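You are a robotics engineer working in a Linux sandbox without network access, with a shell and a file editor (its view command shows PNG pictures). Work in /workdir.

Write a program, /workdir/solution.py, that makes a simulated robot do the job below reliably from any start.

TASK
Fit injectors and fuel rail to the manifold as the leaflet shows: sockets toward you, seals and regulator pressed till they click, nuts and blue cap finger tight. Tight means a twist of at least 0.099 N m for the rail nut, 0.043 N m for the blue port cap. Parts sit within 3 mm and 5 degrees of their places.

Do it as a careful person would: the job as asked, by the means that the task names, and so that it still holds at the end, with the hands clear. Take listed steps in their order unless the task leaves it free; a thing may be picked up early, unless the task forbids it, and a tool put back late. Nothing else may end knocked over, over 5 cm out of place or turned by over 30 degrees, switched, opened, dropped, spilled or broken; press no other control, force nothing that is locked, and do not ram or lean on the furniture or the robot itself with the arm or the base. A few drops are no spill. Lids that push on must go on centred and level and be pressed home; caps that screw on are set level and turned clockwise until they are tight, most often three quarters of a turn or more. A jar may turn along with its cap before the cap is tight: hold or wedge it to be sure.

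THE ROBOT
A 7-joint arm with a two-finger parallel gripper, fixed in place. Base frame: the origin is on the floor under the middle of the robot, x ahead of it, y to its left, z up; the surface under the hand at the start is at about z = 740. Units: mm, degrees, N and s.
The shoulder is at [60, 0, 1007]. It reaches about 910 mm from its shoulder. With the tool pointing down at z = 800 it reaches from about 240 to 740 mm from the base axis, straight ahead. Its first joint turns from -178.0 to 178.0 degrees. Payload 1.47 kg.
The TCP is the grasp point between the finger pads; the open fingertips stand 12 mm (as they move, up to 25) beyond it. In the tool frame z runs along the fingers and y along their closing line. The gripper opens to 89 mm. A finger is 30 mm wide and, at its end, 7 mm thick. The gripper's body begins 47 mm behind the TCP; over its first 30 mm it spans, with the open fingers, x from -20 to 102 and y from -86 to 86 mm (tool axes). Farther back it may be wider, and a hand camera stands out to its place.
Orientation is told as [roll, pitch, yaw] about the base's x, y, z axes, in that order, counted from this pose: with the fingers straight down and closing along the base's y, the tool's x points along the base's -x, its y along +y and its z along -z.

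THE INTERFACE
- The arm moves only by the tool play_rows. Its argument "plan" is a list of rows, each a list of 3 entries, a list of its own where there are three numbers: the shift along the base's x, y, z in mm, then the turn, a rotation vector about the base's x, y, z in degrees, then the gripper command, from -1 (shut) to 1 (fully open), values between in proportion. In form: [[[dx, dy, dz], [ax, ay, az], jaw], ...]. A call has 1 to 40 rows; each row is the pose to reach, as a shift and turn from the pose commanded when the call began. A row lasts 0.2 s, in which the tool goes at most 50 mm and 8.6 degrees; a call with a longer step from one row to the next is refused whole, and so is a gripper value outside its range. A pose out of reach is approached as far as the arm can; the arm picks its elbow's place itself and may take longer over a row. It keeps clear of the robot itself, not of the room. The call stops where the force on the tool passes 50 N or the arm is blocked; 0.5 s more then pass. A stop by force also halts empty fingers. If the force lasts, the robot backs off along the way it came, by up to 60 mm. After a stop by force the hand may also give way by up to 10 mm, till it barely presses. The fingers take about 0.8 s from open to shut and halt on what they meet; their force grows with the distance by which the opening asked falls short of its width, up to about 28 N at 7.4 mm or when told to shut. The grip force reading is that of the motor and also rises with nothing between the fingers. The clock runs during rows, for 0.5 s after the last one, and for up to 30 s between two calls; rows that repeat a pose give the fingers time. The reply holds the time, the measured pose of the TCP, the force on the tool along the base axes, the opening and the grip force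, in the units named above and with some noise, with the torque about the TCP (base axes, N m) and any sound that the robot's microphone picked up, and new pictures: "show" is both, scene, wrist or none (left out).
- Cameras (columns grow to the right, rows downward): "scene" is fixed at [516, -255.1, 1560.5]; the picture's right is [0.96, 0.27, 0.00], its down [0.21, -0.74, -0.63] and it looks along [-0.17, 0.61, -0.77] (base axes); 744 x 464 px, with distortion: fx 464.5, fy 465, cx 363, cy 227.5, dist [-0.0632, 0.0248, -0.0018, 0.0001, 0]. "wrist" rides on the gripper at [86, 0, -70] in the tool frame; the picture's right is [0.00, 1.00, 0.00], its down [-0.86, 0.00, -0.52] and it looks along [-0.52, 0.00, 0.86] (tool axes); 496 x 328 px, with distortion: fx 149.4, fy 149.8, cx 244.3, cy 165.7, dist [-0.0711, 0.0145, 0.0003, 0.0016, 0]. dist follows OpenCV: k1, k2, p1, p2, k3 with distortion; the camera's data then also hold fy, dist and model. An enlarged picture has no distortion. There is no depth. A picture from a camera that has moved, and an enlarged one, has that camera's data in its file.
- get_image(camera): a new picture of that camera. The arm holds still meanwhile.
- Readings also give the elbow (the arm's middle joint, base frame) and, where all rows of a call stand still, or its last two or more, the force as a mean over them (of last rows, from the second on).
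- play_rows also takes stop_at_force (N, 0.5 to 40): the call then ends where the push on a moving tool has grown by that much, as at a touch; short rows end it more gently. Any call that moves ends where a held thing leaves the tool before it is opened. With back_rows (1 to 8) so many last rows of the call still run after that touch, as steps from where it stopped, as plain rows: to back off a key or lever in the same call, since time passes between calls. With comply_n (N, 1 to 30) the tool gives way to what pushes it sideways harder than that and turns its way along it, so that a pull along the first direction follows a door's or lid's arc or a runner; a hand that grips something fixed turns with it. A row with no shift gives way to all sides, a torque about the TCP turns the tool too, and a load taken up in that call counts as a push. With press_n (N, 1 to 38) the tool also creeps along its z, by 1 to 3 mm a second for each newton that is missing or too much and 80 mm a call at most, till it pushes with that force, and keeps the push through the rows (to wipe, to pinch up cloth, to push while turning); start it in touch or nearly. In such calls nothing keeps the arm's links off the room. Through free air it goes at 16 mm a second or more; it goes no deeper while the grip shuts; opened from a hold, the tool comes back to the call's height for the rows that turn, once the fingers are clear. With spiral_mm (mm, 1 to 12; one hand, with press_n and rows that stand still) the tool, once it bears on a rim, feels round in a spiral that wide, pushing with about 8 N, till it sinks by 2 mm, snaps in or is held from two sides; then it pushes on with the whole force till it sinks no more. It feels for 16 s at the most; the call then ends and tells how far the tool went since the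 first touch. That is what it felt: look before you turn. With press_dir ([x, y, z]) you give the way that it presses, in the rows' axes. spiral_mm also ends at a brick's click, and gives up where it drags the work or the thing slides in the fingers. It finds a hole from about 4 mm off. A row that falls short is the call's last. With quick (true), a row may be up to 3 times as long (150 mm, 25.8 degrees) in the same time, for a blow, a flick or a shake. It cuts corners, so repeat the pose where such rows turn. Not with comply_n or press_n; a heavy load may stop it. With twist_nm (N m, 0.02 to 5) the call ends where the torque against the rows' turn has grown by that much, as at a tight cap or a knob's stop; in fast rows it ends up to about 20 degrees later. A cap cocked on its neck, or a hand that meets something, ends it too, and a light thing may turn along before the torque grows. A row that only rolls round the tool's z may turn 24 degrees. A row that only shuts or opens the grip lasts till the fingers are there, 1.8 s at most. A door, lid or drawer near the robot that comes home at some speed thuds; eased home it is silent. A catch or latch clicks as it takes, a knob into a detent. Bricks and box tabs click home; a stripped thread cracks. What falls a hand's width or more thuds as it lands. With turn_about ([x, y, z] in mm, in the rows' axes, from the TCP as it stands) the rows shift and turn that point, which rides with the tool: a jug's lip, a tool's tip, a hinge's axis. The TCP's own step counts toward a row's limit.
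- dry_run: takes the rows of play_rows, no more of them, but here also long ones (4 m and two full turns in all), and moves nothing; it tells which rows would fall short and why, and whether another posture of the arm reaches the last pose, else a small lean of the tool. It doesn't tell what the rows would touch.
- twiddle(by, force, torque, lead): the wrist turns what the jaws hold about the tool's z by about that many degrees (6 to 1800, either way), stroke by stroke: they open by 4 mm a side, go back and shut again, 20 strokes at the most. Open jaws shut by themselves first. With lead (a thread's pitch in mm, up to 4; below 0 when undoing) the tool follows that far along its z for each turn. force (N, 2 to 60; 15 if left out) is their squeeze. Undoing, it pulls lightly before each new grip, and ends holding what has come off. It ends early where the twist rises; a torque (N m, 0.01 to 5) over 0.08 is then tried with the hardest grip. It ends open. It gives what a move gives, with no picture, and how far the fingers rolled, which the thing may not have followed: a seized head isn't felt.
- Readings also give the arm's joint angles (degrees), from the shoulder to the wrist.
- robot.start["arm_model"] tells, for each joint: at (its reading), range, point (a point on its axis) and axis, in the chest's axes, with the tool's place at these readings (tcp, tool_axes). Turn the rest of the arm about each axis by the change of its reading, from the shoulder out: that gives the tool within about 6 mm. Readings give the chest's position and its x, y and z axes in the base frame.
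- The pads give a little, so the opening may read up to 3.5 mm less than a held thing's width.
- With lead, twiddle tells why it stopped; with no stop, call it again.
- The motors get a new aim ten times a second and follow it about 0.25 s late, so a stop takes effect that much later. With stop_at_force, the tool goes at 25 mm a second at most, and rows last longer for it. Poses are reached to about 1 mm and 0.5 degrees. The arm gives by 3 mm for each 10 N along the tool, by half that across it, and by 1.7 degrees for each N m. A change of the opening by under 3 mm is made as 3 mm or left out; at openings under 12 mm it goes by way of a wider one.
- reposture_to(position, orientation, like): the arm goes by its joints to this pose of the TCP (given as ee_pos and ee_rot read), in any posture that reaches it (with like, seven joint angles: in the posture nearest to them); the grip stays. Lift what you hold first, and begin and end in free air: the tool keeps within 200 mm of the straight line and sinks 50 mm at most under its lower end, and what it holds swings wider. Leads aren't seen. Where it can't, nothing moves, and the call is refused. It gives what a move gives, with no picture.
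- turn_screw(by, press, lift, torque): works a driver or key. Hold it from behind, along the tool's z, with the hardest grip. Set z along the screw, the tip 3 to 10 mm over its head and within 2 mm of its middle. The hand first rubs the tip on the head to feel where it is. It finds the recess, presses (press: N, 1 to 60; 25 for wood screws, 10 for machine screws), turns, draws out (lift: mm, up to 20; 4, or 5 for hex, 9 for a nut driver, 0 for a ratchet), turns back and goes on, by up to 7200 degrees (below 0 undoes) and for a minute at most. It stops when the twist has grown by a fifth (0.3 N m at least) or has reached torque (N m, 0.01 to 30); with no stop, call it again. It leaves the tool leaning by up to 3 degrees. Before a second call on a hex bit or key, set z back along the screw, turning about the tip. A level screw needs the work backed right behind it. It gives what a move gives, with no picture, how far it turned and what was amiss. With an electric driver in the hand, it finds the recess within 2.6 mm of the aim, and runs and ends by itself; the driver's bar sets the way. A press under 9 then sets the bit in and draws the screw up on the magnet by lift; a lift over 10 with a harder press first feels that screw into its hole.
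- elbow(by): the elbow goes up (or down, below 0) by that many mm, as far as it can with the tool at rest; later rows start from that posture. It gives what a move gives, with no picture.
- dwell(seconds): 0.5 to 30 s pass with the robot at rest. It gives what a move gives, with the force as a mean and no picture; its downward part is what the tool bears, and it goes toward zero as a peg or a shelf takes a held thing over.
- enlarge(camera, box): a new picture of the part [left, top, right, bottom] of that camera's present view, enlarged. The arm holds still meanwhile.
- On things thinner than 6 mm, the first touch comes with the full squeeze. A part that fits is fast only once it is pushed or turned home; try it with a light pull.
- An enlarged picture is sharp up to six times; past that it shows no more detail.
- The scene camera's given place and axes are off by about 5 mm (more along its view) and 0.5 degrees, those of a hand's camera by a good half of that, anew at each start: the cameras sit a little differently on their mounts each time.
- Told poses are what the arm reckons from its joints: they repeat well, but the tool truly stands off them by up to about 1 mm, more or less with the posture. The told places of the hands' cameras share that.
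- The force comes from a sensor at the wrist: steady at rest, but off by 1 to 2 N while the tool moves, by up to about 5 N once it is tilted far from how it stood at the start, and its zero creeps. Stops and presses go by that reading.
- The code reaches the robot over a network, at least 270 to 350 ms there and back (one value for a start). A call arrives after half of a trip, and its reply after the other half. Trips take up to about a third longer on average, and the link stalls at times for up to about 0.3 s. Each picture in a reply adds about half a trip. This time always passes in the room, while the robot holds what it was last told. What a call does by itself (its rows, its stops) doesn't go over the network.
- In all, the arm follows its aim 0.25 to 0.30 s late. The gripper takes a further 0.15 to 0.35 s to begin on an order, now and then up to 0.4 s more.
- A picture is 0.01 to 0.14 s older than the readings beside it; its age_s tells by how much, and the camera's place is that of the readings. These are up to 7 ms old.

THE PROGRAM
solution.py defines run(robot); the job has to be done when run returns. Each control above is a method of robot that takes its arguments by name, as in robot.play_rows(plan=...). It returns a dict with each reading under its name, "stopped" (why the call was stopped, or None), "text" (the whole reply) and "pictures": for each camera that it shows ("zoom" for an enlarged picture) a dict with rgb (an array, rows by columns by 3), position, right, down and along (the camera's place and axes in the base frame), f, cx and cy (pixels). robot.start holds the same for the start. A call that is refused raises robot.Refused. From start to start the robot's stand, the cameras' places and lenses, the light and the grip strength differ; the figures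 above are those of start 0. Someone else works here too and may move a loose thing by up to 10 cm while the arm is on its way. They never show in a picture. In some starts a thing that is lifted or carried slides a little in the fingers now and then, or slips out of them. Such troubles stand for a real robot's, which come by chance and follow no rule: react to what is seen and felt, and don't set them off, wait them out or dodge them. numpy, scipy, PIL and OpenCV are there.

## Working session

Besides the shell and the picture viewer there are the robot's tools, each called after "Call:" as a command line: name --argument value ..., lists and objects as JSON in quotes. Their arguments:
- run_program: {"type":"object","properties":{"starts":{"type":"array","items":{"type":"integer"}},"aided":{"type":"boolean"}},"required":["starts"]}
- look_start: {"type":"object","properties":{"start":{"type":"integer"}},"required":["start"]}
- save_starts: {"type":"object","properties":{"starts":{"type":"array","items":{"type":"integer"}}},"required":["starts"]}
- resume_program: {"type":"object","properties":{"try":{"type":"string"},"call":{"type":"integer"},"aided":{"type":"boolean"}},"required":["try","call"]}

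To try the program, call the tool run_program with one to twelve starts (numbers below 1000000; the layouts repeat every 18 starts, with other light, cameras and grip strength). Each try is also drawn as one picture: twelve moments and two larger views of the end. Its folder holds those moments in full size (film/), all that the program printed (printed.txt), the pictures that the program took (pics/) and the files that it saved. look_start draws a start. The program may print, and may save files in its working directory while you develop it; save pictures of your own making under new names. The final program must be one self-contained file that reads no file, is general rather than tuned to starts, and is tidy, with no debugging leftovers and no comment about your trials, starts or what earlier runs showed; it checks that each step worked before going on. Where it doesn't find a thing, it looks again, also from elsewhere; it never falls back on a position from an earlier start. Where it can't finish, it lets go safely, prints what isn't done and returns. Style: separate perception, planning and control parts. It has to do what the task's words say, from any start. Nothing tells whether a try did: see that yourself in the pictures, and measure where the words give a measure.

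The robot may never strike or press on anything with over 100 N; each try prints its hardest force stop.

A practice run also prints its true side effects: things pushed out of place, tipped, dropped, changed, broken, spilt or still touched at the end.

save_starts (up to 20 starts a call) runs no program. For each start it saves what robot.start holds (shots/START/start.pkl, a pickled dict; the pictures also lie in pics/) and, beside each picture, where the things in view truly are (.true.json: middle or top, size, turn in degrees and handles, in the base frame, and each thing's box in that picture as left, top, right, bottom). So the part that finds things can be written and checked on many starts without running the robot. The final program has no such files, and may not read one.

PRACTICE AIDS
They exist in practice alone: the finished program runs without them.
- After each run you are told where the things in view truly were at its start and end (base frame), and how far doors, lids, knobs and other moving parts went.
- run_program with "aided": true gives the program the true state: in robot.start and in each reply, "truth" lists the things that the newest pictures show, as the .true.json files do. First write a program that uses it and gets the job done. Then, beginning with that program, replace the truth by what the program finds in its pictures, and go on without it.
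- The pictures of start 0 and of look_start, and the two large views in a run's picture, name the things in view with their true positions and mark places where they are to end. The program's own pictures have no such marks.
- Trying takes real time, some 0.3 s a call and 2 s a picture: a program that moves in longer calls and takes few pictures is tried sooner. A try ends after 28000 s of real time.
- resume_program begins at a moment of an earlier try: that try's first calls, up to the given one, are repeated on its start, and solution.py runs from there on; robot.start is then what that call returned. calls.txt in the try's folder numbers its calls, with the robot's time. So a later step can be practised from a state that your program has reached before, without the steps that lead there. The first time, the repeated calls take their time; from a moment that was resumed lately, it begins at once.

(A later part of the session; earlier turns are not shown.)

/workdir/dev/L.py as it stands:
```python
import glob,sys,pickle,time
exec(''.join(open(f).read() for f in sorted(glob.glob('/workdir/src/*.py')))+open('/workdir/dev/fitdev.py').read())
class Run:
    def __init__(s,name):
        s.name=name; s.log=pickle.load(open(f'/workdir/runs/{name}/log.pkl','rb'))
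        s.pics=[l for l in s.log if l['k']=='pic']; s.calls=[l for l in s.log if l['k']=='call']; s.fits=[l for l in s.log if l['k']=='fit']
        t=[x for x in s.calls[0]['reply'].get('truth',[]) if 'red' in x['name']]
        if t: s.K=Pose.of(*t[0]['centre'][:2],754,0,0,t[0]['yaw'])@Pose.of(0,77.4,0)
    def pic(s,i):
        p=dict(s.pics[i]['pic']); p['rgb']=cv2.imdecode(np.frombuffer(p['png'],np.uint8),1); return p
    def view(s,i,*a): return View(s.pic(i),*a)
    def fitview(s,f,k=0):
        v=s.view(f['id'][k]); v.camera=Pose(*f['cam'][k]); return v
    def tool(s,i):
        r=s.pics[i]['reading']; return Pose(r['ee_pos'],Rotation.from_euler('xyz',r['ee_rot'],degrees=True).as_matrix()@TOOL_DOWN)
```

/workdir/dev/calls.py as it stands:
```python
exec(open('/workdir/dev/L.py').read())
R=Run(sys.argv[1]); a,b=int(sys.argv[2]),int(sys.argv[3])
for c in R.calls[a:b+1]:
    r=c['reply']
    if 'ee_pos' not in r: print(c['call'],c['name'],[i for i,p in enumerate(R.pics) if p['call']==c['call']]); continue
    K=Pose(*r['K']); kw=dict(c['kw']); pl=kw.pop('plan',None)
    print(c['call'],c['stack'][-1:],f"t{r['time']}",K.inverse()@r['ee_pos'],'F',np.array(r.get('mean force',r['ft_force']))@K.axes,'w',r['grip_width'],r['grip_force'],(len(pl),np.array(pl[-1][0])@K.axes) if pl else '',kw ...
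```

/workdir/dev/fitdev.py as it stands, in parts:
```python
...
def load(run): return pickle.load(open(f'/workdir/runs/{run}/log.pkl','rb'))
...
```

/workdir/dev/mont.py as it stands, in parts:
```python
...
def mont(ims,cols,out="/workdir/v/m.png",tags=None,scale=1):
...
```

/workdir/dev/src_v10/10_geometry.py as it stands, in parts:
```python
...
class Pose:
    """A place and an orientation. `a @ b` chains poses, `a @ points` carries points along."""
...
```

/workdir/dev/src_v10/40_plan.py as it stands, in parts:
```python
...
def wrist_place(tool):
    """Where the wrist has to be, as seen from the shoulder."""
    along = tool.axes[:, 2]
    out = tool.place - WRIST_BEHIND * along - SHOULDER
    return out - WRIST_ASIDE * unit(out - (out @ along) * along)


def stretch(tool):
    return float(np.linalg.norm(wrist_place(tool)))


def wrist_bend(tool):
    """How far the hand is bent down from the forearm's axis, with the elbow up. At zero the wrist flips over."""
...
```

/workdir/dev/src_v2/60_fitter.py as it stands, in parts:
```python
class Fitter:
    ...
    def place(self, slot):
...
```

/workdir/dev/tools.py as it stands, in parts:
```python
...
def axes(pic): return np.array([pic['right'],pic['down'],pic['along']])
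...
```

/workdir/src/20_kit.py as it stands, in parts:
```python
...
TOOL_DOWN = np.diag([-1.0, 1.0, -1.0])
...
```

```bash
cd /workdir && python dev/calls.py 034_start36 23 26 | cut -c1-200; python dev/calls.py 034_start36 41 52 70 | cut -c1-230; cat > dev/t26.py <<'EOF'
exec(open('/workdir/dev/L.py').read())
R=Run('034_start36'); K=Pose(*R.calls[30]['reply']['K'])
for c in (25,43,46,47,48,49,50,51,52,53,54):
    r=R.calls[c]['reply']
    if 'ee_pos' not in r: continue
    T=Pose(r['ee_pos'],Rotation.from_euler('xyz',r['ee_rot'],degrees=True).as_matrix()@TOOL_DOWN)
    print(c,T.place.round(),T.axes[:,2].round(2),'stretch %.0f bend %.0f'%(stretch(T),wrist_bend(T)),np.round(r['joint angles']).astype(int),'wrist',(wrist_place(T)).round(),r['elbow'])
print(R.calls[51]['reply']['text'][:600])
EOF
python dev/t26.py; grep -l "near the robot" runs/0[23]*/trace.txt | xargs grep -c "!!.*near the robot"
```

```text
23 enlarge [10]
24 ['grasp'] t1620.9 [187.65  13.89 182.22] F [-0.09 -1.08 -1.19] w 24.8 0.1 (24, array([ 24.19, -10.26,  -6.96]))   
25 ['grasp'] t1628.4 [177.92  18.82  35.62] F [ 0.9  -1.07 -1.9 ] w 24.8 0.0 (33, array([ -13.06,    5.22, -149.67])) {'stop_at_force': 5.0} stopped in row 33: the force on the tool chan 
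26 ['draw_back'] t1631.7 [190.76  13.31  82.22] F [ 0.13 -1.21 -1.6 ] w 24.8 0.0 (12, array([12.9 , -5.3 , 46.56])) {'stop_at_force': 15.0}  
41 enlarge [17]
42 ['grasp'] t1707.3 [188.05  13.78 182.62] F [-0.18 -1.08 -1.3 ] w 24.8 0.0 (24, array([24.61, -9.87, -6.83]))   
43 ['grasp'] t1714.8 [176.56  18.43  32.22] F [ 2.76 -1.41 -1.6 ] w 24.8 0.0 (33, array([ -13.11,    5.17, -149.71])) {'stop_at_force': 5.0}  
44 ['grasp'] t1716.6 [173.98  18.71  32.32] F [ 1.01 -1.52 -1.47] w 13.0 27.8 (1, array([0., 0., 0.]))   
45 ['draw_back'] t1719.8 [187.99  13.47  79.72] F [-0.18 -1.16 -1.5 ] w 13.0 27.9 (12, array([13.09, -5.2 , 46.49])) {'stop_at_force': 15.0}  
46 ['lower'] t1729.0 [-364.02 -118.9    50.72] F [-0.27 -1.11 -1.4 ] w 13.0 27.4 (31, array([-552.69, -132.77,  -27.99]))   
47 enlarge [18]
48 ['lower'] t1731.4 [-364.46 -118.66   38.72] F [-0.18 -1.16 -1.3 ] w 13.0 28.1 (4, array([ -0.24,   0.27, -12.15]))   
49 ['lower'] t1734.9 [-365.27 -118.67   18.12] F [-0.28 -1.33 -0.7 ] w 13.0 28.1 (24, array([  0.  ,   0.  , -44.97])) {'stop_at_force': 5.0} stopped in row 13: the force on the tool changed by as much as was ask 
50 ['put_down'] t1736.6 [-365.27 -118.67   18.12] F [-0.36 -1.16 -1.33] w 25.2 0.1 (1, array([0., 0., 0.]))   
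51 ['put_down'] t1738.0 [-370.35 -125.8    35.02] F [-0.63 -1.14 -0.9 ] w 25.2 0.0 (6, array([-16.15, -28.62,  61.81]))  stopped in row 3: the arm was blocked (arm near the robot's body); the 
52 ['empty_hand'] t1740.1 [-369.04 -126.52  108.72] F [-0.23 -1.24 -1.3 ] w 25.2 0.1 (6, array([ 0.  ,  0.  , 74.69]))   
25 [514. 127. 790.] [-0.05  0.46 -0.89] stretch 391 bend 29 [   4   19    2  127   42   43 -124] wrist [391.   9.   4.] [204.1, 12.9, 1267.1]
43 [512. 128. 786.] [-0.06  0.46 -0.89] stretch 391 bend 29 [  -4   20   11  127   38   41 -122] wrist [391.  10.   1.] [208.0, -1.1, 1264.9]
46 [131. 534. 805.] [ 0.47 -0.   -0.88] stretch 462 bend 36 [-65 -30 154 112 -22  44 109] wrist [-41. 459.  18.] [1.2, 179.1, 1237.0]
48 [131. 535. 793.] [ 0.47 -0.   -0.88] stretch 462 bend 35 [-64 -32 154 112 -22  43 109] wrist [-41. 460.   6.] [-2.1, 185.2, 1232.0]
49 [130. 535. 772.] [ 0.47 -0.   -0.88] stretch 463 bend 33 [-64 -34 153 112 -20  40 110] wrist [-40. 461. -13.] [-6.9, 194.2, 1222.0]
50 [130. 535. 772.] [ 0.47 -0.   -0.88] stretch 463 bend 33 [-64 -34 153 112 -20  40 110] wrist [-40. 461. -13.] [-6.9, 194.2, 1222.0]
51 [122. 536. 789.] [ 0.47 -0.   -0.88] stretch 464 bend 35 [-64 -32 154 112 -21  43 110] wrist [-48. 461.   3.] [-5.0, 186.0, 1230.1]
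52 [122. 535. 863.] [ 0.47 -0.   -0.88] stretch 469 bend 43 [-60 -24 150 110 -21  52 106] wrist [-53. 460.  75.] [1.9, 153.1, 1255.2]
53 [ 121.  535. 1033.] [ 0.47 -0.   -0.88] stretch 523 bend 59 [-56 -14 147  95 -21  75  98] wrist [-63. 461. 240.] [20.0, 110.0, 1280.8]
54 [ 349.  239. 1034.] [-0.  0. -1.] stretch 405 bend 74 [ 38 -20   1 126   1  74  10] wrist [231. 190. 274.] [19.0, -31.0, 1300.0]
time: 1738.0
ee_pos: [121.5, 536.4, 788.9]
ee_rot: [-0.4, 27.9, 179.0]
ft_force: [-1.3, 0.0, -0.9]
torque: [-0.02, -0.22, -0.03]
grip_width: 25.2
grip_force: 0.0
joint angles: [-63.9, -32.2, 153.9, 111.5, -21.3, 42.8, 110.4]
elbow: [-5.0, 186.0, 1230.1]
joints allow a turn about the tool's z of: [0.0, -290.0]
chest position: [0.2, -0.0, 1007.0]
chest axes: [[1.0, 0.0, 0.0], [0.0, 1.0, 0.0], [0.0, 0.0, 1.0]]
stops so far: 1
stopped in row 3: the arm was blocked (arm near the robot's body); the commanded pose is now the measured one
1
```

```bash
cd /workdir && cat src/*.py | cmp - solution.py && cp -r src dev/src_v11 && md5sum solution.py; tail -12 solution.py
```

```text
0ad74136d38fa34090a4a2d81c75f1e0  solution.py


def run(robot):
    fitter = Fitter(robot)
    try:
        fitter.work()
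    except Mishap as mishap:
        print(f"Stopped, because {mishap}.")
    finally:
        if fitter.bench:
            fitter.stand_clear()
        print("Not done: " + ", ".join(slot.name for slot in fitter.undone) if fitter.undone else "All is fitted.")
```

Call:
run_program --starts '[72,73,74,75,76,77,78,79,80,81,82,83]' --aided false

```text
start 72: the program ran to its end; ended at 1494 s after 534 calls; force stops 0; side effects: none; picture: runs/035_start72/film.png
truly, at the start (base frame, mm): yellow injector middle [233.0, 475.0, 790.0], turned -61.0 degrees; yellow injector middle [277.0, 499.0, 790.0], turned -61.0 degrees; yellow injector middle [321.0, 524.0, 790.0], turned -61.0 degrees; yellow injector middle [365.0, 548.0, 790.0], turned -61.0 degrees; rail spacer middle [553.0, 116.0, 769.0], turned -61.0 degrees; rail spacer middle [597.0, 140.0, 769.0], turned -61.0 degrees; red fuel rail middle [342.0, 233.0, 777.0], turned -61.0 degrees; black injector seal middle [267.0, 429.0, 760.0], turned -61.0 degrees; black injector seal middle [311.0, 453.0, 760.0], turned -61.0 degrees; black injector seal middle [354.0, 477.0, 760.0], turned -61.0 degrees; black injector seal middle [398.0, 501.0, 760.0], turned -61.0 degrees; rail nut middle [467.0, 66.0, 759.0], turned -61.0 degrees; rail nut middle [511.0, 90.0, 759.0], turned -61.0 degrees; pressure regulator middle [603.0, 78.0, 780.0], turned -61.0 degrees; blue port cap middle [522.0, 38.0, 761.0], turned -61.0 degrees
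truly, at the end (base frame, mm): yellow injector middle [344.0, 379.0, 842.0], turned -61.0 degrees; yellow injector middle [384.0, 305.0, 842.0], turned -61.0 degrees; yellow injector middle [425.0, 232.0, 842.0], turned -61.0 degrees; yellow injector middle [466.0, 158.0, 842.0], turned -61.0 degrees; rail spacer middle [393.0, 358.0, 875.0], turned 59.0 degrees; rail spacer middle [474.0, 211.0, 875.0], turned -2.0 degrees; red fuel rail middle [421.0, 277.0, 886.0], turned -61.0 degrees; black injector seal middle [350.0, 382.0, 818.0], turned 179.0 degrees; black injector seal middle [390.0, 308.0, 818.0], turned -121.0 degrees; black injector seal middle [431.0, 235.0, 818.0], turned 179.0 degrees; black injector seal middle [472.0, 161.0, 818.0], turned -121.0 degrees; rail nut middle [393.0, 358.0, 900.0], turned 7.0 degrees; rail nut middle [474.0, 211.0, 900.0], turned -25.0 degrees; pressure regulator middle [477.0, 153.0, 920.0], turned -46.0 degrees; blue port cap middle [345.0, 391.0, 907.0], turned -11.0 degrees; inlet manifold middle [437.0, 286.0, 830.0], turned -61.0 degrees
All is fitted.

start 73: the program ran to its end; ended at 1680 s after 580 calls; force stops 0; side effects: none; picture: runs/035_start73/film.png
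truly, at the start (base frame, mm): yellow injector middle [466.0, 136.0, 790.0], turned -106.0 degrees; yellow injector middle [514.0, 122.0, 790.0], turned -106.0 degrees; yellow injector middle [562.0, 108.0, 790.0], turned -106.0 degrees; yellow injector middle [610.0, 94.0, 790.0], turned -106.0 degrees; rail spacer middle [438.0, -344.0, 769.0], turned -106.0 degrees; rail spacer middle [486.0, -358.0, 769.0], turned -106.0 degrees; red fuel rail middle [371.0, -112.0, 777.0], turned -106.0 degrees; black injector seal middle [456.0, 79.0, 760.0], turned -106.0 degrees; black injector seal middle [504.0, 65.0, 760.0], turned -106.0 degrees; black injector seal middle [552.0, 51.0, 760.0], turned -106.0 degrees; black injector seal middle [601.0, 38.0, 760.0], turned -106.0 degrees; rail nut middle [342.0, -319.0, 759.0], turned -106.0 degrees; rail nut middle [390.0, -332.0, 759.0], turned -106.0 degrees; pressure regulator middle [447.0, -406.0, 780.0], turned -106.0 degrees; blue port cap middle [361.0, -377.0, 761.0], turned -106.0 degrees; inlet manifold middle [476.0, -142.0, 830.0], turned -106.0 degrees
truly, at the end (base frame, mm): yellow injector middle [475.0, -11.0, 842.0], turned -106.0 degrees; yellow injector middle [452.0, -91.0, 842.0], turned -107.0 degrees; yellow injector middle [429.0, -172.0, 842.0], turned -106.0 degrees; yellow injector middle [406.0, -253.0, 842.0], turned -106.0 degrees; rail spacer middle [495.0, -60.0, 875.0], turned 23.0 degrees; rail spacer middle [448.0, -222.0, 875.0], turned -46.0 degrees; red fuel rail middle [459.0, -137.0, 886.0], turned -106.0 degrees; black injector seal middle [482.0, -13.0, 818.0], turned 149.0 degrees; black injector seal middle [459.0, -93.0, 818.0], turned -166.0 degrees; black injector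 seal middle [436.0, -174.0, 818.0], turned 130.0 degrees; black injector seal middle [412.0, -255.0, 818.0], turned -172.0 degrees; rail nut middle [449.0, -222.0, 900.0], turned -66.0 degrees; rail nut middle [495.0, -60.0, 900.0], turned -38.0 degrees; pressure regulator middle [410.0, -265.0, 920.0], turned -106.0 degrees; blue port cap middle [485.0, -3.0, 907.0], turned -54.0 degrees; inlet manifold middle [476.0, -142.0, 830.0], turned -106.0 degrees
All is fitted.

start 74: the program ran to its end; ended at 1651 s after 582 calls; force stops 0; side effects: none; picture: runs/035_start74/film.png
truly, at the start (base frame, mm): yellow injector middle [333.0, 475.0, 790.0], turned -61.0 degrees; yellow injector middle [377.0, 499.0, 790.0], turned -61.0 degrees; yellow injector middle [421.0, 524.0, 790.0], turned -61.0 degrees; yellow injector middle [465.0, 548.0, 790.0], turned -61.0 degrees; rail spacer middle [653.0, 116.0, 769.0], turned -61.0 degrees; rail spacer middle [697.0, 140.0, 769.0], turned -61.0 degrees; red fuel rail middle [442.0, 233.0, 777.0], turned -61.0 degrees; black injector seal middle [367.0, 429.0, 760.0], turned -61.0 degrees; black injector seal middle [411.0, 453.0, 760.0], turned -61.0 degrees; black injector seal middle [454.0, 477.0, 760.0], turned -61.0 degrees; black injector seal middle [498.0, 501.0, 760.0], turned -61.0 degrees; rail nut middle [567.0, 66.0, 759.0], turned -61.0 degrees; rail nut middle [611.0, 90.0, 759.0], turned -61.0 degrees; pressure regulator middle [703.0, 78.0, 780.0], turned -61.0 degrees; blue port cap middle [622.0, 38.0, 761.0], turned -61.0 degrees; inlet manifold middle [537.0, 286.0, 830.0], turned -61.0 degrees
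truly, at the end (base frame, mm): yellow injector middle [444.0, 379.0, 842.0], turned -63.0 degrees; yellow injector middle [485.0, 305.0, 842.0], turned -61.0 degrees; yellow injector middle [525.0, 232.0, 842.0], turned -61.0 degrees; yellow injector middle [566.0, 158.0, 842.0], turned -61.0 degrees; rail spacer middle [494.0, 358.0, 875.0], turned 59.0 degrees; rail spacer middle [575.0, 211.0, 875.0], turned -1.0 degrees; red fuel rail middle [522.0, 277.0, 886.0], turned -61.0 degrees; black injector seal middle [450.0, 382.0, 818.0], turned -167.0 degrees; black injector seal middle [491.0, 308.0, 818.0], turned -106.0 degrees; black injector seal middle [531.0, 235.0, 818.0], turned -178.0 degrees; black injector seal middle [572.0, 161.0, 818.0], turned -121.0 degrees; rail nut middle [493.0, 358.0, 900.0], turned 7.0 degrees; rail nut middle [574.0, 211.0, 900.0], turned -24.0 degrees; pressure regulator middle [577.0, 152.0, 920.0], turned -47.0 degrees; blue port cap middle [445.0, 390.0, 907.0], turned -9.0 degrees; inlet manifold middle [537.0, 286.0, 830.0], turned -61.0 degrees
All is fitted.

start 75: the program ran to its end; ended at 1611 s after 576 calls; force stops 0; side effects: none; picture: runs/035_start75/film.png
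truly, at the start (base frame, mm): yellow injector middle [333.0, 525.0, 790.0], turned -61.0 degrees; yellow injector middle [377.0, 549.0, 790.0], turned -61.0 degrees; yellow injector middle [421.0, 574.0, 790.0], turned -61.0 degrees; yellow injector middle [465.0, 598.0, 790.0], turned -61.0 degrees; rail spacer middle [654.0, 166.0, 769.0], turned -61.0 degrees; rail spacer middle [697.0, 190.0, 769.0], turned -61.0 degrees; red fuel rail middle [442.0, 283.0, 777.0], turned -61.0 degrees; black injector seal middle [367.0, 479.0, 760.0], turned -61.0 degrees; black injector seal middle [411.0, 503.0, 760.0], turned -61.0 degrees; black injector seal middle [454.0, 527.0, 760.0], turned -61.0 degrees; black injector seal middle [498.0, 551.0, 760.0], turned -61.0 degrees; rail nut middle [567.0, 116.0, 759.0], turned -61.0 degrees; rail nut middle [611.0, 140.0, 759.0], turned -61.0 degrees; pressure regulator middle [703.0, 128.0, 780.0], turned -61.0 degrees; blue port cap middle [622.0, 88.0, 761.0], turned -61.0 degrees
truly, at the end (base frame, mm): yellow injector middle [444.0, 429.0, 842.0], turned -62.0 degrees; yellow injector middle [485.0, 355.0, 842.0], turned -61.0 degrees; yellow injector middle [526.0, 282.0, 842.0], turned -61.0 degrees; yellow injector middle [566.0, 208.0, 842.0], turned -61.0 degrees; rail spacer middle [494.0, 408.0, 875.0], turned 59.0 degrees; rail spacer middle [575.0, 261.0, 875.0], turned 59.0 degrees; red fuel rail middle [522.0, 328.0, 886.0], turned -61.0 degrees; black injector seal middle [450.0, 432.0, 818.0], turned -166.0 degrees; black injector seal middle [491.0, 358.0, 818.0], turned -121.0 degrees; black injector seal middle [531.0, 285.0, 818.0], turned 179.0 degrees; black injector seal middle [572.0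, 211.0, 818.0], turned -105.0 degrees; rail nut middle [493.0, 408.0, 900.0], turned 3.0 degrees; rail nut middle [574.0, 261.0, 900.0], turned -83.0 degrees; pressure regulator middle [577.0, 203.0, 920.0], turned -62.0 degrees; blue port cap middle [445.0, 441.0, 907.0], turned -23.0 degrees; inlet manifold middle [537.0, 336.0, 830.0], turned -61.0 degrees
All is fitted.

start 76: the program ran to its end; ended at 2427 s after 849 calls; force stops 0; side effects: none; picture: runs/035_start76/film.png
truly, at the start (base frame, mm): yellow injector middle [283.0, 475.0, 790.0], turned -61.0 degrees; yellow injector middle [327.0, 499.0, 790.0], turned -61.0 degrees; yellow injector middle [371.0, 524.0, 790.0], turned -61.0 degrees; yellow injector middle [415.0, 548.0, 790.0], turned -61.0 degrees; rail spacer middle [603.0, 116.0, 769.0], turned -61.0 degrees; rail spacer middle [647.0, 140.0, 769.0], turned -61.0 degrees; red fuel rail middle [392.0, 233.0, 777.0], turned -61.0 degrees; black injector seal middle [317.0, 429.0, 760.0], turned -61.0 degrees; black injector seal middle [361.0, 453.0, 760.0], turned -61.0 degrees; black injector seal middle [404.0, 477.0, 760.0], turned -61.0 degrees; black injector seal middle [448.0, 501.0, 760.0], turned -61.0 degrees; rail nut middle [517.0, 66.0, 759.0], turned -61.0 degrees; rail nut middle [561.0, 90.0, 759.0], turned -61.0 degrees; pressure regulator middle [653.0, 78.0, 780.0], turned -61.0 degrees; blue port cap middle [572.0, 38.0, 761.0], turned -61.0 degrees; inlet manifold middle [487.0, 286.0, 830.0], turned -61.0 degrees
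truly, at the end (base frame, mm): yellow injector middle [516.0, 158.0, 842.0], turned -61.0 degrees; yellow injector middle [394.0, 379.0, 842.0], turned -63.0 degrees; yellow injector middle [435.0, 305.0, 842.0], turned -61.0 degrees; yellow injector middle [476.0, 232.0, 842.0], turned -61.0 degrees; rail spacer middle [443.0, 357.0, 875.0], turned 58.0 degrees; rail spacer middle [525.0, 211.0, 875.0], turned -9.0 degrees; red fuel rail middle [472.0, 277.0, 886.0], turned -61.0 degrees; black injector seal middle [400.0, 382.0, 818.0], turned -166.0 degrees; black injector seal middle [441.0, 308.0, 818.0], turned -121.0 degrees; black injector seal middle [481.0, 235.0, 818.0], turned 179.0 degrees; black injector seal middle [522.0, 161.0, 818.0], turned -121.0 degrees; rail nut middle [443.0, 358.0, 900.0], turned 8.0 degrees; rail nut middle [524.0, 211.0, 900.0], turned -23.0 degrees; pressure regulator middle [528.0, 153.0, 920.0], turned -46.0 degrees; blue port cap middle [396.0, 391.0, 907.0], turned -135.0 degrees; inlet manifold middle [487.0, 286.0, 830.0], turned -61.0 degrees
All is fitted.

start 77: the program ran to its end; ended at 1755 s after 610 calls; force stops 0; side effects: none; picture: runs/035_start77/film.png
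truly, at the start (base frame, mm): yellow injector middle [234.0, 575.0, 790.0], turned -61.0 degrees; yellow injector middle [277.0, 599.0, 790.0], turned -61.0 degrees; yellow injector middle [321.0, 624.0, 790.0], turned -61.0 degrees; yellow injector middle [365.0, 648.0, 790.0], turned -61.0 degrees; rail spacer middle [554.0, 216.0, 769.0], turned -61.0 degrees; rail spacer middle [597.0, 240.0, 769.0], turned -61.0 degrees; red fuel rail middle [342.0, 333.0, 777.0], turned -61.0 degrees; black injector seal middle [267.0, 529.0, 760.0], turned -61.0 degrees; black injector seal middle [311.0, 553.0, 760.0], turned -61.0 degrees; black injector seal middle [354.0, 577.0, 760.0], turned -61.0 degrees; black injector seal middle [398.0, 601.0, 760.0], turned -61.0 degrees; rail nut middle [467.0, 166.0, 759.0], turned -61.0 degrees; rail nut middle [511.0, 190.0, 759.0], turned -61.0 degrees; pressure regulator middle [603.0, 178.0, 780.0], turned -61.0 degrees; blue port cap middle [522.0, 138.0, 761.0], turned -61.0 degrees; inlet manifold middle [437.0, 386.0, 830.0], turned -61.0 degrees
truly, at the end (base frame, mm): yellow injector middle [344.0, 479.0, 842.0], turned -61.0 degrees; yellow injector middle [385.0, 406.0, 842.0], turned -61.0 degrees; yellow injector middle [425.0, 332.0, 842.0], turned -61.0 degrees; yellow injector middle [466.0, 258.0, 842.0], turned -61.0 degrees; rail spacer middle [393.0, 459.0, 875.0], turned 74.0 degrees; rail spacer middle [474.0, 311.0, 875.0], turned 59.0 degrees; red fuel rail middle [422.0, 378.0, 886.0], turned -61.0 degrees; black injector seal middle [350.0, 482.0, 818.0], turned -166.0 degrees; black injector seal middle [391.0, 409.0, 818.0], turned -116.0 degrees; black injector seal middle [431.0, 335.0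, 818.0], turned 174.0 degrees; black injector seal middle [472.0, 262.0, 818.0], turned -121.0 degrees; rail nut middle [393.0, 458.0, 900.0], turned 23.0 degrees; rail nut middle [474.0, 311.0, 900.0], turned 39.0 degrees; pressure regulator middle [477.0, 253.0, 920.0], turned -20.0 degrees; blue port cap middle [345.0, 491.0, 907.0], turned -7.0 degrees; inlet manifold middle [437.0, 386.0, 830.0], turned -61.0 degrees
All is fitted.

start 78: the program ran to its end; ended at 1562 s after 540 calls; force stops 0; side effects: none; picture: runs/035_start78/film.png
truly, at the start (base frame, mm): yellow injector middle [333.0, 575.0, 790.0], turned -61.0 degrees; yellow injector middle [377.0, 599.0, 790.0], turned -61.0 degrees; yellow injector middle [421.0, 624.0, 790.0], turned -61.0 degrees; yellow injector middle [465.0, 648.0, 790.0], turned -61.0 degrees; rail spacer middle [653.0, 216.0, 769.0], turned -61.0 degrees; rail spacer middle [697.0, 240.0, 769.0], turned -61.0 degrees; red fuel rail middle [441.0, 333.0, 777.0], turned -61.0 degrees; black injector seal middle [367.0, 529.0, 760.0], turned -61.0 degrees; black injector seal middle [411.0, 553.0, 760.0], turned -61.0 degrees; black injector seal middle [454.0, 577.0, 760.0], turned -61.0 degrees; black injector seal middle [498.0, 601.0, 760.0], turned -61.0 degrees; rail nut middle [567.0, 166.0, 759.0], turned -61.0 degrees; rail nut middle [611.0, 190.0, 759.0], turned -61.0 degrees; pressure regulator middle [703.0, 178.0, 780.0], turned -61.0 degrees; blue port cap middle [622.0, 138.0, 761.0], turned -61.0 degrees; inlet manifold middle [537.0, 386.0, 830.0], turned -61.0 degrees
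truly, at the end (base frame, mm): yellow injector middle [444.0, 479.0, 842.0], turned -61.0 degrees; yellow injector middle [485.0, 405.0, 842.0], turned -61.0 degrees; yellow injector middle [525.0, 332.0, 842.0], turned -61.0 degrees; yellow injector middle [566.0, 258.0, 842.0], turned -61.0 degrees; rail spacer middle [493.0, 458.0, 875.0], turned 59.0 degrees; rail spacer middle [575.0, 311.0, 875.0], turned 77.0 degrees; red fuel rail middle [522.0, 378.0, 886.0], turned -61.0 degrees; black injector seal middle [450.0, 482.0, 818.0], turned -166.0 degrees; black injector seal middle [491.0, 409.0, 818.0], turned -121.0 degrees; black injector seal middle [531.0, 335.0, 818.0], turned 179.0 degrees; black injector seal middle [572.0, 262.0, 818.0], turned -106.0 degrees; rail nut middle [493.0, 458.0, 900.0], turned 7.0 degrees; rail nut middle [574.0, 311.0, 900.0], turned -23.0 degrees; pressure regulator middle [577.0, 253.0, 920.0], turned -61.0 degrees; blue port cap middle [445.0, 491.0, 907.0], turned -19.0 degrees; inlet manifold middle [537.0, 386.0, 830.0], turned -61.0 degrees
All is fitted.

start 79: the program ran to its end; ended at 1505 s after 535 calls; force stops 0; side effects: none; picture: runs/035_start79/film.png
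truly, at the start (base frame, mm): yellow injector middle [233.0, 475.0, 790.0], turned -61.0 degrees; yellow injector middle [277.0, 499.0, 790.0], turned -61.0 degrees; yellow injector middle [321.0, 524.0, 790.0], turned -61.0 degrees; yellow injector middle [365.0, 548.0, 790.0], turned -61.0 degrees; rail spacer middle [553.0, 116.0, 769.0], turned -61.0 degrees; rail spacer middle [597.0, 140.0, 769.0], turned -61.0 degrees; red fuel rail middle [342.0, 233.0, 777.0], turned -61.0 degrees; black injector seal middle [267.0, 429.0, 760.0], turned -61.0 degrees; black injector seal middle [311.0, 453.0, 760.0], turned -61.0 degrees; black injector seal middle [354.0, 477.0, 760.0], turned -61.0 degrees; black injector seal middle [398.0, 501.0, 760.0], turned -61.0 degrees; rail nut middle [467.0, 66.0, 759.0], turned -61.0 degrees; rail nut middle [511.0, 90.0, 759.0], turned -61.0 degrees; pressure regulator middle [603.0, 78.0, 780.0], turned -61.0 degrees; blue port cap middle [522.0, 38.0, 761.0], turned -61.0 degrees; inlet manifold middle [437.0, 286.0, 830.0], turned -61.0 degrees
truly, at the end (base frame, mm): yellow injector middle [344.0, 379.0, 842.0], turned -61.0 degrees; yellow injector middle [384.0, 305.0, 842.0], turned -61.0 degrees; yellow injector middle [425.0, 231.0, 842.0], turned -61.0 degrees; yellow injector middle [466.0, 158.0, 842.0], turned -61.0 degrees; rail spacer middle [393.0, 357.0, 875.0], turned 58.0 degrees; rail spacer middle [474.0, 211.0, 875.0], turned 0.0 degrees; red fuel rail middle [421.0, 277.0, 886.0], turned -61.0 degrees; black injector seal middle [350.0, 382.0, 818.0], turned 179.0 degrees; black injector seal middle [391.0, 308.0, 818.0], turned -120.0 degrees; black injector seal middle [431.0, 235.0, 818.0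], turned 180.0 degrees; black injector seal middle [472.0, 161.0, 818.0], turned -121.0 degrees; rail nut middle [393.0, 358.0, 900.0], turned 22.0 degrees; rail nut middle [474.0, 211.0, 900.0], turned -23.0 degrees; pressure regulator middle [477.0, 152.0, 920.0], turned -47.0 degrees; blue port cap middle [345.0, 390.0, 907.0], turned 5.0 degrees; inlet manifold middle [437.0, 286.0, 830.0], turned -61.0 degrees
All is fitted.

start 80: the program ran to its end; ended at 2544 s after 837 calls; force stops 0; side effects: none; picture: runs/035_start80/film.png
truly, at the start (base frame, mm): yellow injector middle [466.0, 136.0, 790.0], turned -106.0 degrees; yellow injector middle [514.0, 122.0, 790.0], turned -106.0 degrees; yellow injector middle [562.0, 108.0, 790.0], turned -106.0 degrees; yellow injector middle [610.0, 94.0, 790.0], turned -106.0 degrees; rail spacer middle [438.0, -344.0, 769.0], turned -106.0 degrees; rail spacer middle [486.0, -358.0, 769.0], turned -106.0 degrees; red fuel rail middle [371.0, -112.0, 777.0], turned -106.0 degrees; black injector seal middle [456.0, 79.0, 760.0], turned -106.0 degrees; black injector seal middle [504.0, 65.0, 760.0], turned -106.0 degrees; black injector seal middle [552.0, 51.0, 760.0], turned -106.0 degrees; black injector seal middle [601.0, 38.0, 760.0], turned -106.0 degrees; rail nut middle [342.0, -319.0, 759.0], turned -106.0 degrees; rail nut middle [390.0, -332.0, 759.0], turned -106.0 degrees; pressure regulator middle [447.0, -406.0, 780.0], turned -106.0 degrees; blue port cap middle [361.0, -377.0, 761.0], turned -106.0 degrees; inlet manifold middle [476.0, -142.0, 830.0], turned -106.0 degrees
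truly, at the end (base frame, mm): yellow injector middle [476.0, -11.0, 842.0], turned -106.0 degrees; yellow injector middle [406.0, -253.0, 842.0], turned -106.0 degrees; yellow injector middle [453.0, -92.0, 842.0], turned -106.0 degrees; yellow injector middle [429.0, -172.0, 842.0], turned -106.0 degrees; rail spacer middle [496.0, -61.0, 875.0], turned 14.0 degrees; rail spacer middle [450.0, -222.0, 875.0], turned -46.0 degrees; red fuel rail middle [459.0, -137.0, 886.0], turned -106.0 degrees; black injector seal middle [413.0, -255.0, 818.0], turned -166.0 degrees; rail nut middle [496.0, -60.0, 900.0], turned -38.0 degrees; rail nut middle [449.0, -222.0, 900.0], turned -68.0 degrees; pressure regulator middle [410.0, -265.0, 920.0], turned -106.0 degrees; blue port cap middle [485.0, -3.0, 907.0], turned -58.0 degrees; inlet manifold middle [476.0, -142.0, 830.0], turned -106.0 degrees; fuel rail kit board middle [452.0, -135.0, 756.0], turned -106.0 degrees; fuel rail leaflet middle [777.0, -134.0, 873.0], turned -90.0 degrees
All is fitted.

start 81: the program ran to its end; ended at 1875 s after 755 calls; force stops 0; side effects: none; picture: runs/035_start81/film.png
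truly, at the start (base frame, mm): yellow injector middle [333.0, 475.0, 790.0], turned -61.0 degrees; yellow injector middle [377.0, 499.0, 790.0], turned -61.0 degrees; yellow injector middle [421.0, 524.0, 790.0], turned -61.0 degrees; yellow injector middle [465.0, 548.0, 790.0], turned -61.0 degrees; rail spacer middle [653.0, 116.0, 769.0], turned -61.0 degrees; rail spacer middle [697.0, 140.0, 769.0], turned -61.0 degrees; red fuel rail middle [442.0, 233.0, 777.0], turned -61.0 degrees; black injector seal middle [367.0, 429.0, 760.0], turned -61.0 degrees; black injector seal middle [411.0, 453.0, 760.0], turned -61.0 degrees; black injector seal middle [454.0, 477.0, 760.0], turned -61.0 degrees; black injector seal middle [498.0, 501.0, 760.0], turned -61.0 degrees; rail nut middle [567.0, 66.0, 759.0], turned -61.0 degrees; rail nut middle [611.0, 90.0, 759.0], turned -61.0 degrees; pressure regulator middle [703.0, 78.0, 780.0], turned -61.0 degrees; blue port cap middle [622.0, 38.0, 761.0], turned -61.0 degrees; inlet manifold middle [537.0, 286.0, 830.0], turned -61.0 degrees
truly, at the end (base frame, mm): yellow injector middle [444.0, 379.0, 842.0], turned -61.0 degrees; yellow injector middle [485.0, 305.0, 842.0], turned -62.0 degrees; yellow injector middle [525.0, 232.0, 842.0], turned -61.0 degrees; yellow injector middle [566.0, 158.0, 842.0], turned -61.0 degrees; rail spacer middle [493.0, 357.0, 875.0], turned 59.0 degrees; rail spacer middle [575.0, 211.0, 875.0], turned -1.0 degrees; red fuel rail middle [521.0, 277.0, 886.0], turned -61.0 degrees; black injector seal middle [450.0, 382.0, 818.0], turned -166.0 degrees; black injector seal middle [491.0, 308.0, 818.0], turned -126.0 degrees; black injector seal middle [531.0, 235.0,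 818.0], turned 179.0 degrees; black injector seal middle [572.0, 161.0, 818.0], turned -121.0 degrees; rail nut middle [493.0, 358.0, 900.0], turned 7.0 degrees; rail nut middle [574.0, 211.0, 900.0], turned -24.0 degrees; pressure regulator middle [958.0, 309.0, 758.0], turned -151.0 degrees; blue port cap middle [622.0, 38.0, 761.0], turned -61.0 degrees; inlet manifold middle [537.0, 286.0, 830.0], turned -61.0 degrees
Stopped, because no regulator is found.
Not done: regulator, blue cap

start 82: the program ran to its end; ended at 1655 s after 575 calls; force stops 0; side effects: none; picture: runs/035_start82/film.png
truly, at the start (base frame, mm): yellow injector middle [333.0, 525.0, 790.0], turned -61.0 degrees; yellow injector middle [377.0, 549.0, 790.0], turned -61.0 degrees; yellow injector middle [421.0, 574.0, 790.0], turned -61.0 degrees; yellow injector middle [465.0, 598.0, 790.0], turned -61.0 degrees; rail spacer middle [654.0, 166.0, 769.0], turned -61.0 degrees; rail spacer middle [697.0, 190.0, 769.0], turned -61.0 degrees; red fuel rail middle [442.0, 283.0, 777.0], turned -61.0 degrees; black injector seal middle [367.0, 479.0, 760.0], turned -61.0 degrees; black injector seal middle [411.0, 503.0, 760.0], turned -61.0 degrees; black injector seal middle [454.0, 527.0, 760.0], turned -61.0 degrees; black injector seal middle [498.0, 551.0, 760.0], turned -61.0 degrees; rail nut middle [567.0, 116.0, 759.0], turned -61.0 degrees; rail nut middle [611.0, 140.0, 759.0], turned -61.0 degrees; pressure regulator middle [703.0, 128.0, 780.0], turned -61.0 degrees; blue port cap middle [622.0, 88.0, 761.0], turned -61.0 degrees
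truly, at the end (base frame, mm): yellow injector middle [444.0, 429.0, 842.0], turned -61.0 degrees; yellow injector middle [485.0, 355.0, 842.0], turned -62.0 degrees; yellow injector middle [525.0, 282.0, 842.0], turned -61.0 degrees; yellow injector middle [566.0, 208.0, 842.0], turned -61.0 degrees; rail spacer middle [493.0, 408.0, 875.0], turned 59.0 degrees; rail spacer middle [574.0, 261.0, 875.0], turned -1.0 degrees; red fuel rail middle [522.0, 328.0, 886.0], turned -61.0 degrees; black injector seal middle [450.0, 432.0, 818.0], turned -165.0 degrees; black injector seal middle [491.0, 358.0, 818.0], turned -121.0 degrees; black injector seal middle [531.0, 285.0, 818.0], turned 179.0 degrees; black injector seal middle [572.0, 211.0, 818.0], turned -106.0 degrees; rail nut middle [493.0, 408.0, 900.0], turned 126.0 degrees; rail nut middle [574.0, 261.0, 900.0], turned -23.0 degrees; pressure regulator middle [577.0, 203.0, 920.0], turned -61.0 degrees; blue port cap middle [445.0, 441.0, 907.0], turned -22.0 degrees; inlet manifold middle [537.0, 336.0, 830.0], turned -61.0 degrees
All is fitted.

start 83: the program ran to its end; ended at 1524 s after 541 calls; force stops 0; side effects: none; picture: runs/035_start83/film.png
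truly, at the start (base frame, mm): yellow injector middle [283.0, 475.0, 790.0], turned -61.0 degrees; yellow injector middle [327.0, 499.0, 790.0], turned -61.0 degrees; yellow injector middle [371.0, 524.0, 790.0], turned -61.0 degrees; yellow injector middle [415.0, 548.0, 790.0], turned -61.0 degrees; rail spacer middle [603.0, 116.0, 769.0], turned -61.0 degrees; rail spacer middle [647.0, 140.0, 769.0], turned -61.0 degrees; red fuel rail middle [392.0, 233.0, 777.0], turned -61.0 degrees; black injector seal middle [317.0, 429.0, 760.0], turned -61.0 degrees; black injector seal middle [361.0, 453.0, 760.0], turned -61.0 degrees; black injector seal middle [404.0, 477.0, 760.0], turned -61.0 degrees; black injector seal middle [448.0, 501.0, 760.0], turned -61.0 degrees; rail nut middle [517.0, 66.0, 759.0], turned -61.0 degrees; rail nut middle [561.0, 90.0, 759.0], turned -61.0 degrees; pressure regulator middle [653.0, 78.0, 780.0], turned -61.0 degrees; blue port cap middle [572.0, 38.0, 761.0], turned -61.0 degrees; inlet manifold middle [487.0, 286.0, 830.0], turned -61.0 degrees
truly, at the end (base frame, mm): yellow injector middle [394.0, 379.0, 842.0], turned -61.0 degrees; yellow injector middle [435.0, 305.0, 842.0], turned -61.0 degrees; yellow injector middle [475.0, 232.0, 842.0], turned -61.0 degrees; yellow injector middle [516.0, 158.0, 842.0], turned -61.0 degrees; rail spacer middle [443.0, 357.0, 875.0], turned 59.0 degrees; rail spacer middle [525.0, 211.0, 875.0], turned -1.0 degrees; red fuel rail middle [472.0, 278.0, 886.0], turned -61.0 degrees; black injector seal middle [522.0, 161.0, 818.0], turned -121.0 degrees; rail nut middle [443.0, 358.0, 900.0], turned 8.0 degrees; rail nut middle [524.0, 211.0, 900.0], turned -23.0 degrees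; pressure regulator middle [527.0, 153.0, 920.0], turned -46.0 degrees; blue port cap middle [395.0, 391.0, 907.0], turned -7.0 degrees; inlet manifold middle [487.0, 286.0, 830.0], turned -61.0 degrees; fuel rail kit board middle [465.0, 274.0, 756.0], turned -61.0 degrees; fuel rail leaflet middle [694.0, 504.0, 873.0], turned -45.0 degrees
All is fitted.
```

```bash
cd /workdir; md5sum solution.py; ls runs/035_start81 runs/035_start81/film; ls runs/035_start81/pics | wc -l; ls runs/035_start81/pics | sed -n '1,8p'; head -3 runs/035_start81/calls.txt; awk '{print $4}' runs/035_start81/calls.txt | sort | uniq -c; awk 'NF>4' runs/035_start81/calls.txt | head; grep -n twiddle runs/035_start81/calls.txt | tail -2
```

```text
0ad74136d38fa34090a4a2d81c75f1e0  solution.py
runs/035_start81:
calls.txt
film
film.png
pics
printed.txt
solution.py

runs/035_start81/film:
00_0s.png
01_33s.png
02_128s.png
03_181s.png
04_283s.png
05_393s.png
06_616s.png
07_863s.png
08_1083s.png
09_1350s.png
10_1665s.png
11_1875s.png
546
000_scene.json
000_scene.png
000_wrist.json
000_wrist.png
001_scene.json
001_scene.png
006_zoom.json
006_zoom.png
1 0.2 s get_image
2 6.5 s reposture_to
3 7.7 s play_rows
    270 enlarge
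      1 get_image
    475 play_rows
      1 reposture_to
      8 twiddle
454:454 1281.0 s twiddle
456:456 1294.7 s twiddle
```

View /workdir/runs/035_start81/film.png

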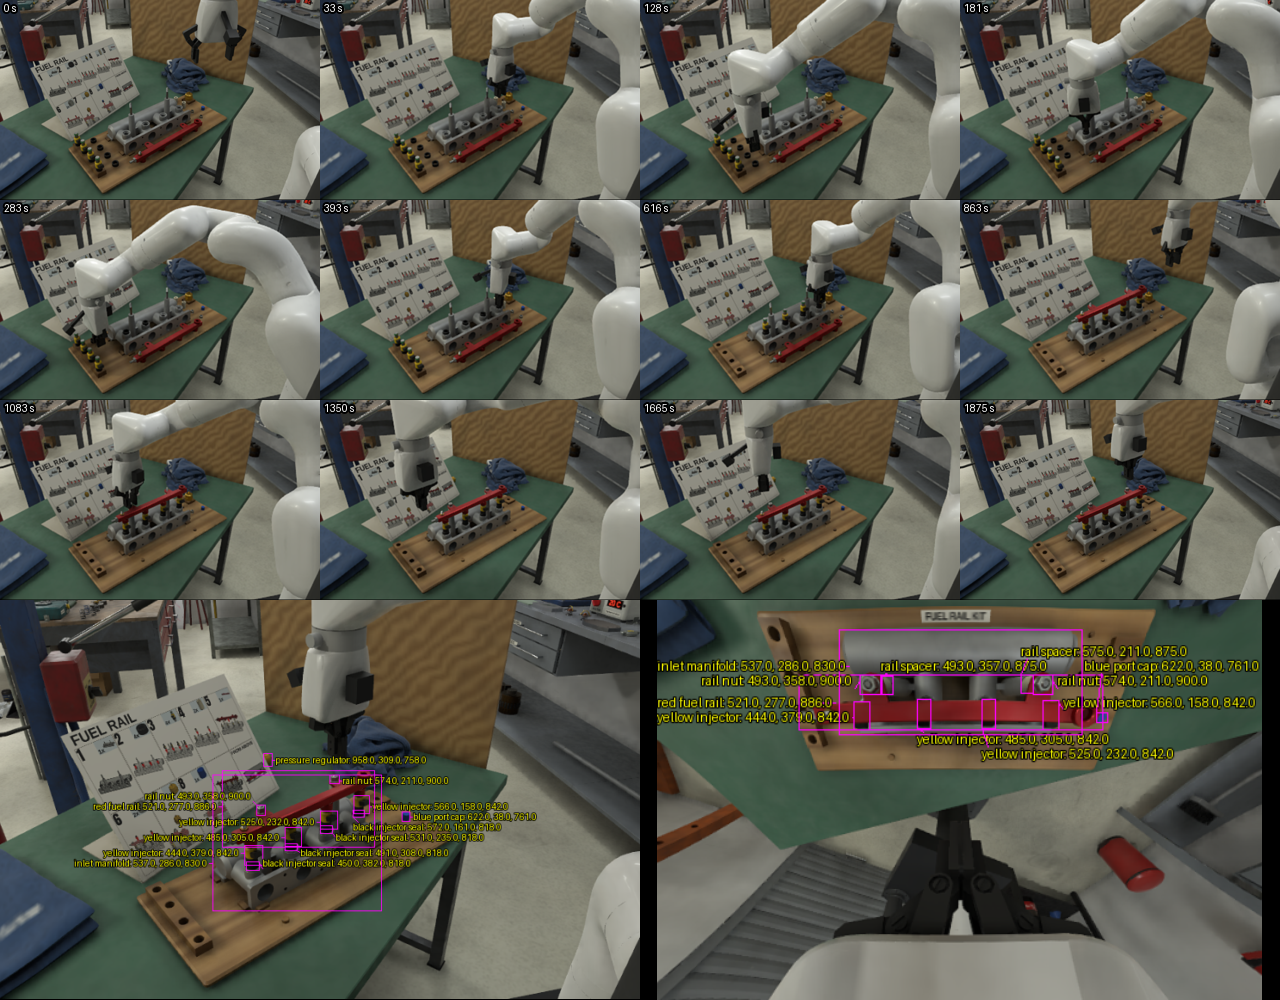

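```bash
cd /workdir && sed -n '464,490p' runs/035_start81/calls.txt | tr '\n' ';'; echo; cat > dev/t30.py <<'EOF'
# t30.py RUN a b : the program's pictures between two calls of a plain run
exec(open('/workdir/dev/L.py').read())
ims=[];tags=[]
for spec in sys.argv[1:]:
    run,a,b=spec.split(':')
    for f in sorted(glob.glob(f'/workdir/runs/{run}/pics/*_zoom.png')):
        n=int(f.split('/')[-1].split('_')[0])
        if int(a)<=n<=int(b): ims.append(cv2.imread(f)[...,::-1].copy()); tags.append(f'{run[-2:]} call {n}')
mont(ims,4,tags=tags); print(tags)
EOF
python dev/t30.py 035_start81:468:484; cat runs/035_start81/pics/006_zoom.json | head -c 500
cat > dev/t31.py <<'EOF'
# surveys in a plain run: wide looks from the first search station, beyond the 7 routine ones
exec(open('/workdir/dev/L.py').read())
import json
for s in range(72,84):
    run=f'035_start{s}'; P=[]
    for f in sorted(glob.glob(f'/workdir/runs/{run}/pics/*_zoom.json')):
        j=json.load(open(f)); P.append((int(f.split('/')[-1].split('_')[0]),np.array(j['position']),j['f']))
    wide=[p for p in P if p[2]<330 and p[1][2]>1070]
    first=wide[0] if wide else None
    print(s,[p[0] for p in wide if np.linalg.norm(p[1]-first[1])<8])
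EOF
echo; python dev/t31.py
```

```text
464 1309.0 s enlarge;465 1313.3 s play_rows;466 1313.6 s enlarge;467 1316.3 s play_rows;468 1316.7 s enlarge;469 1318.5 s play_rows;470 1322.1 s play_rows;471 1322.6 s enlarge;472 1325.3 s play_rows;473 1325.7 s enlarge;474 1328.8 s play_rows;475 1332.2 s play_rows;476 1334.3 s play_rows;477 1336.4 s play_rows;478 1338.3 s play_rows;479 1339.7 s play_rows;480 1342.6 s play_rows;481 1342.9 s enlarge;482 1346.5 s play_rows;483 1346.9 s enlarge;484 1350.4 s play_rows;485 1350.8 s enlarge;486 1354.2 s play_rows;487 1354.6 s enlarge;488 1355.2 s enlarge;489 1359.2 s play_rows;490 1359.6 s enlarge;
['81 call 482', '81 call 484']
{"position": [512.4, 271.2, 1102.9], "right": [0.4719, -0.8817, 0.0012], "down": [-0.755, -0.4033, 0.5171], "along": [-0.4554, -0.245, -0.8559], "f": 333.7, "cx": 260.5, "cy": 355.3, "age_s": 0.104}
72 [41, 49, 229, 344, 404, 442, 513, 556]
73 [6]
74 [38, 46, 234, 353, 413, 452, 507, 563, 606]
75 [38, 46, 215, 334, 399, 438, 497, 535, 556, 600]
76 [41, 49, 230, 254, 399, 459, 497, 566, 615, 636, 656, 693, 767, 829]
77 [41, 49, 239, 358, 418, 460, 514, 571, 592, 634]
78 [39, 47, 221, 344, 404, 444, 516, 561]
79 [41, 49, 225, 344, 404, 444, 515, 558]
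80 [6]
81 [38, 46, 219, 338, 403, 442, 513, 534, 560, 586, 611, 637, 663, 688, 714, 739, 765, 790]
82 [38, 46, 218, 340, 401, 440, 462, 551, 598]
83 [41, 49, 232, 347, 407, 446, 519, 565]
```

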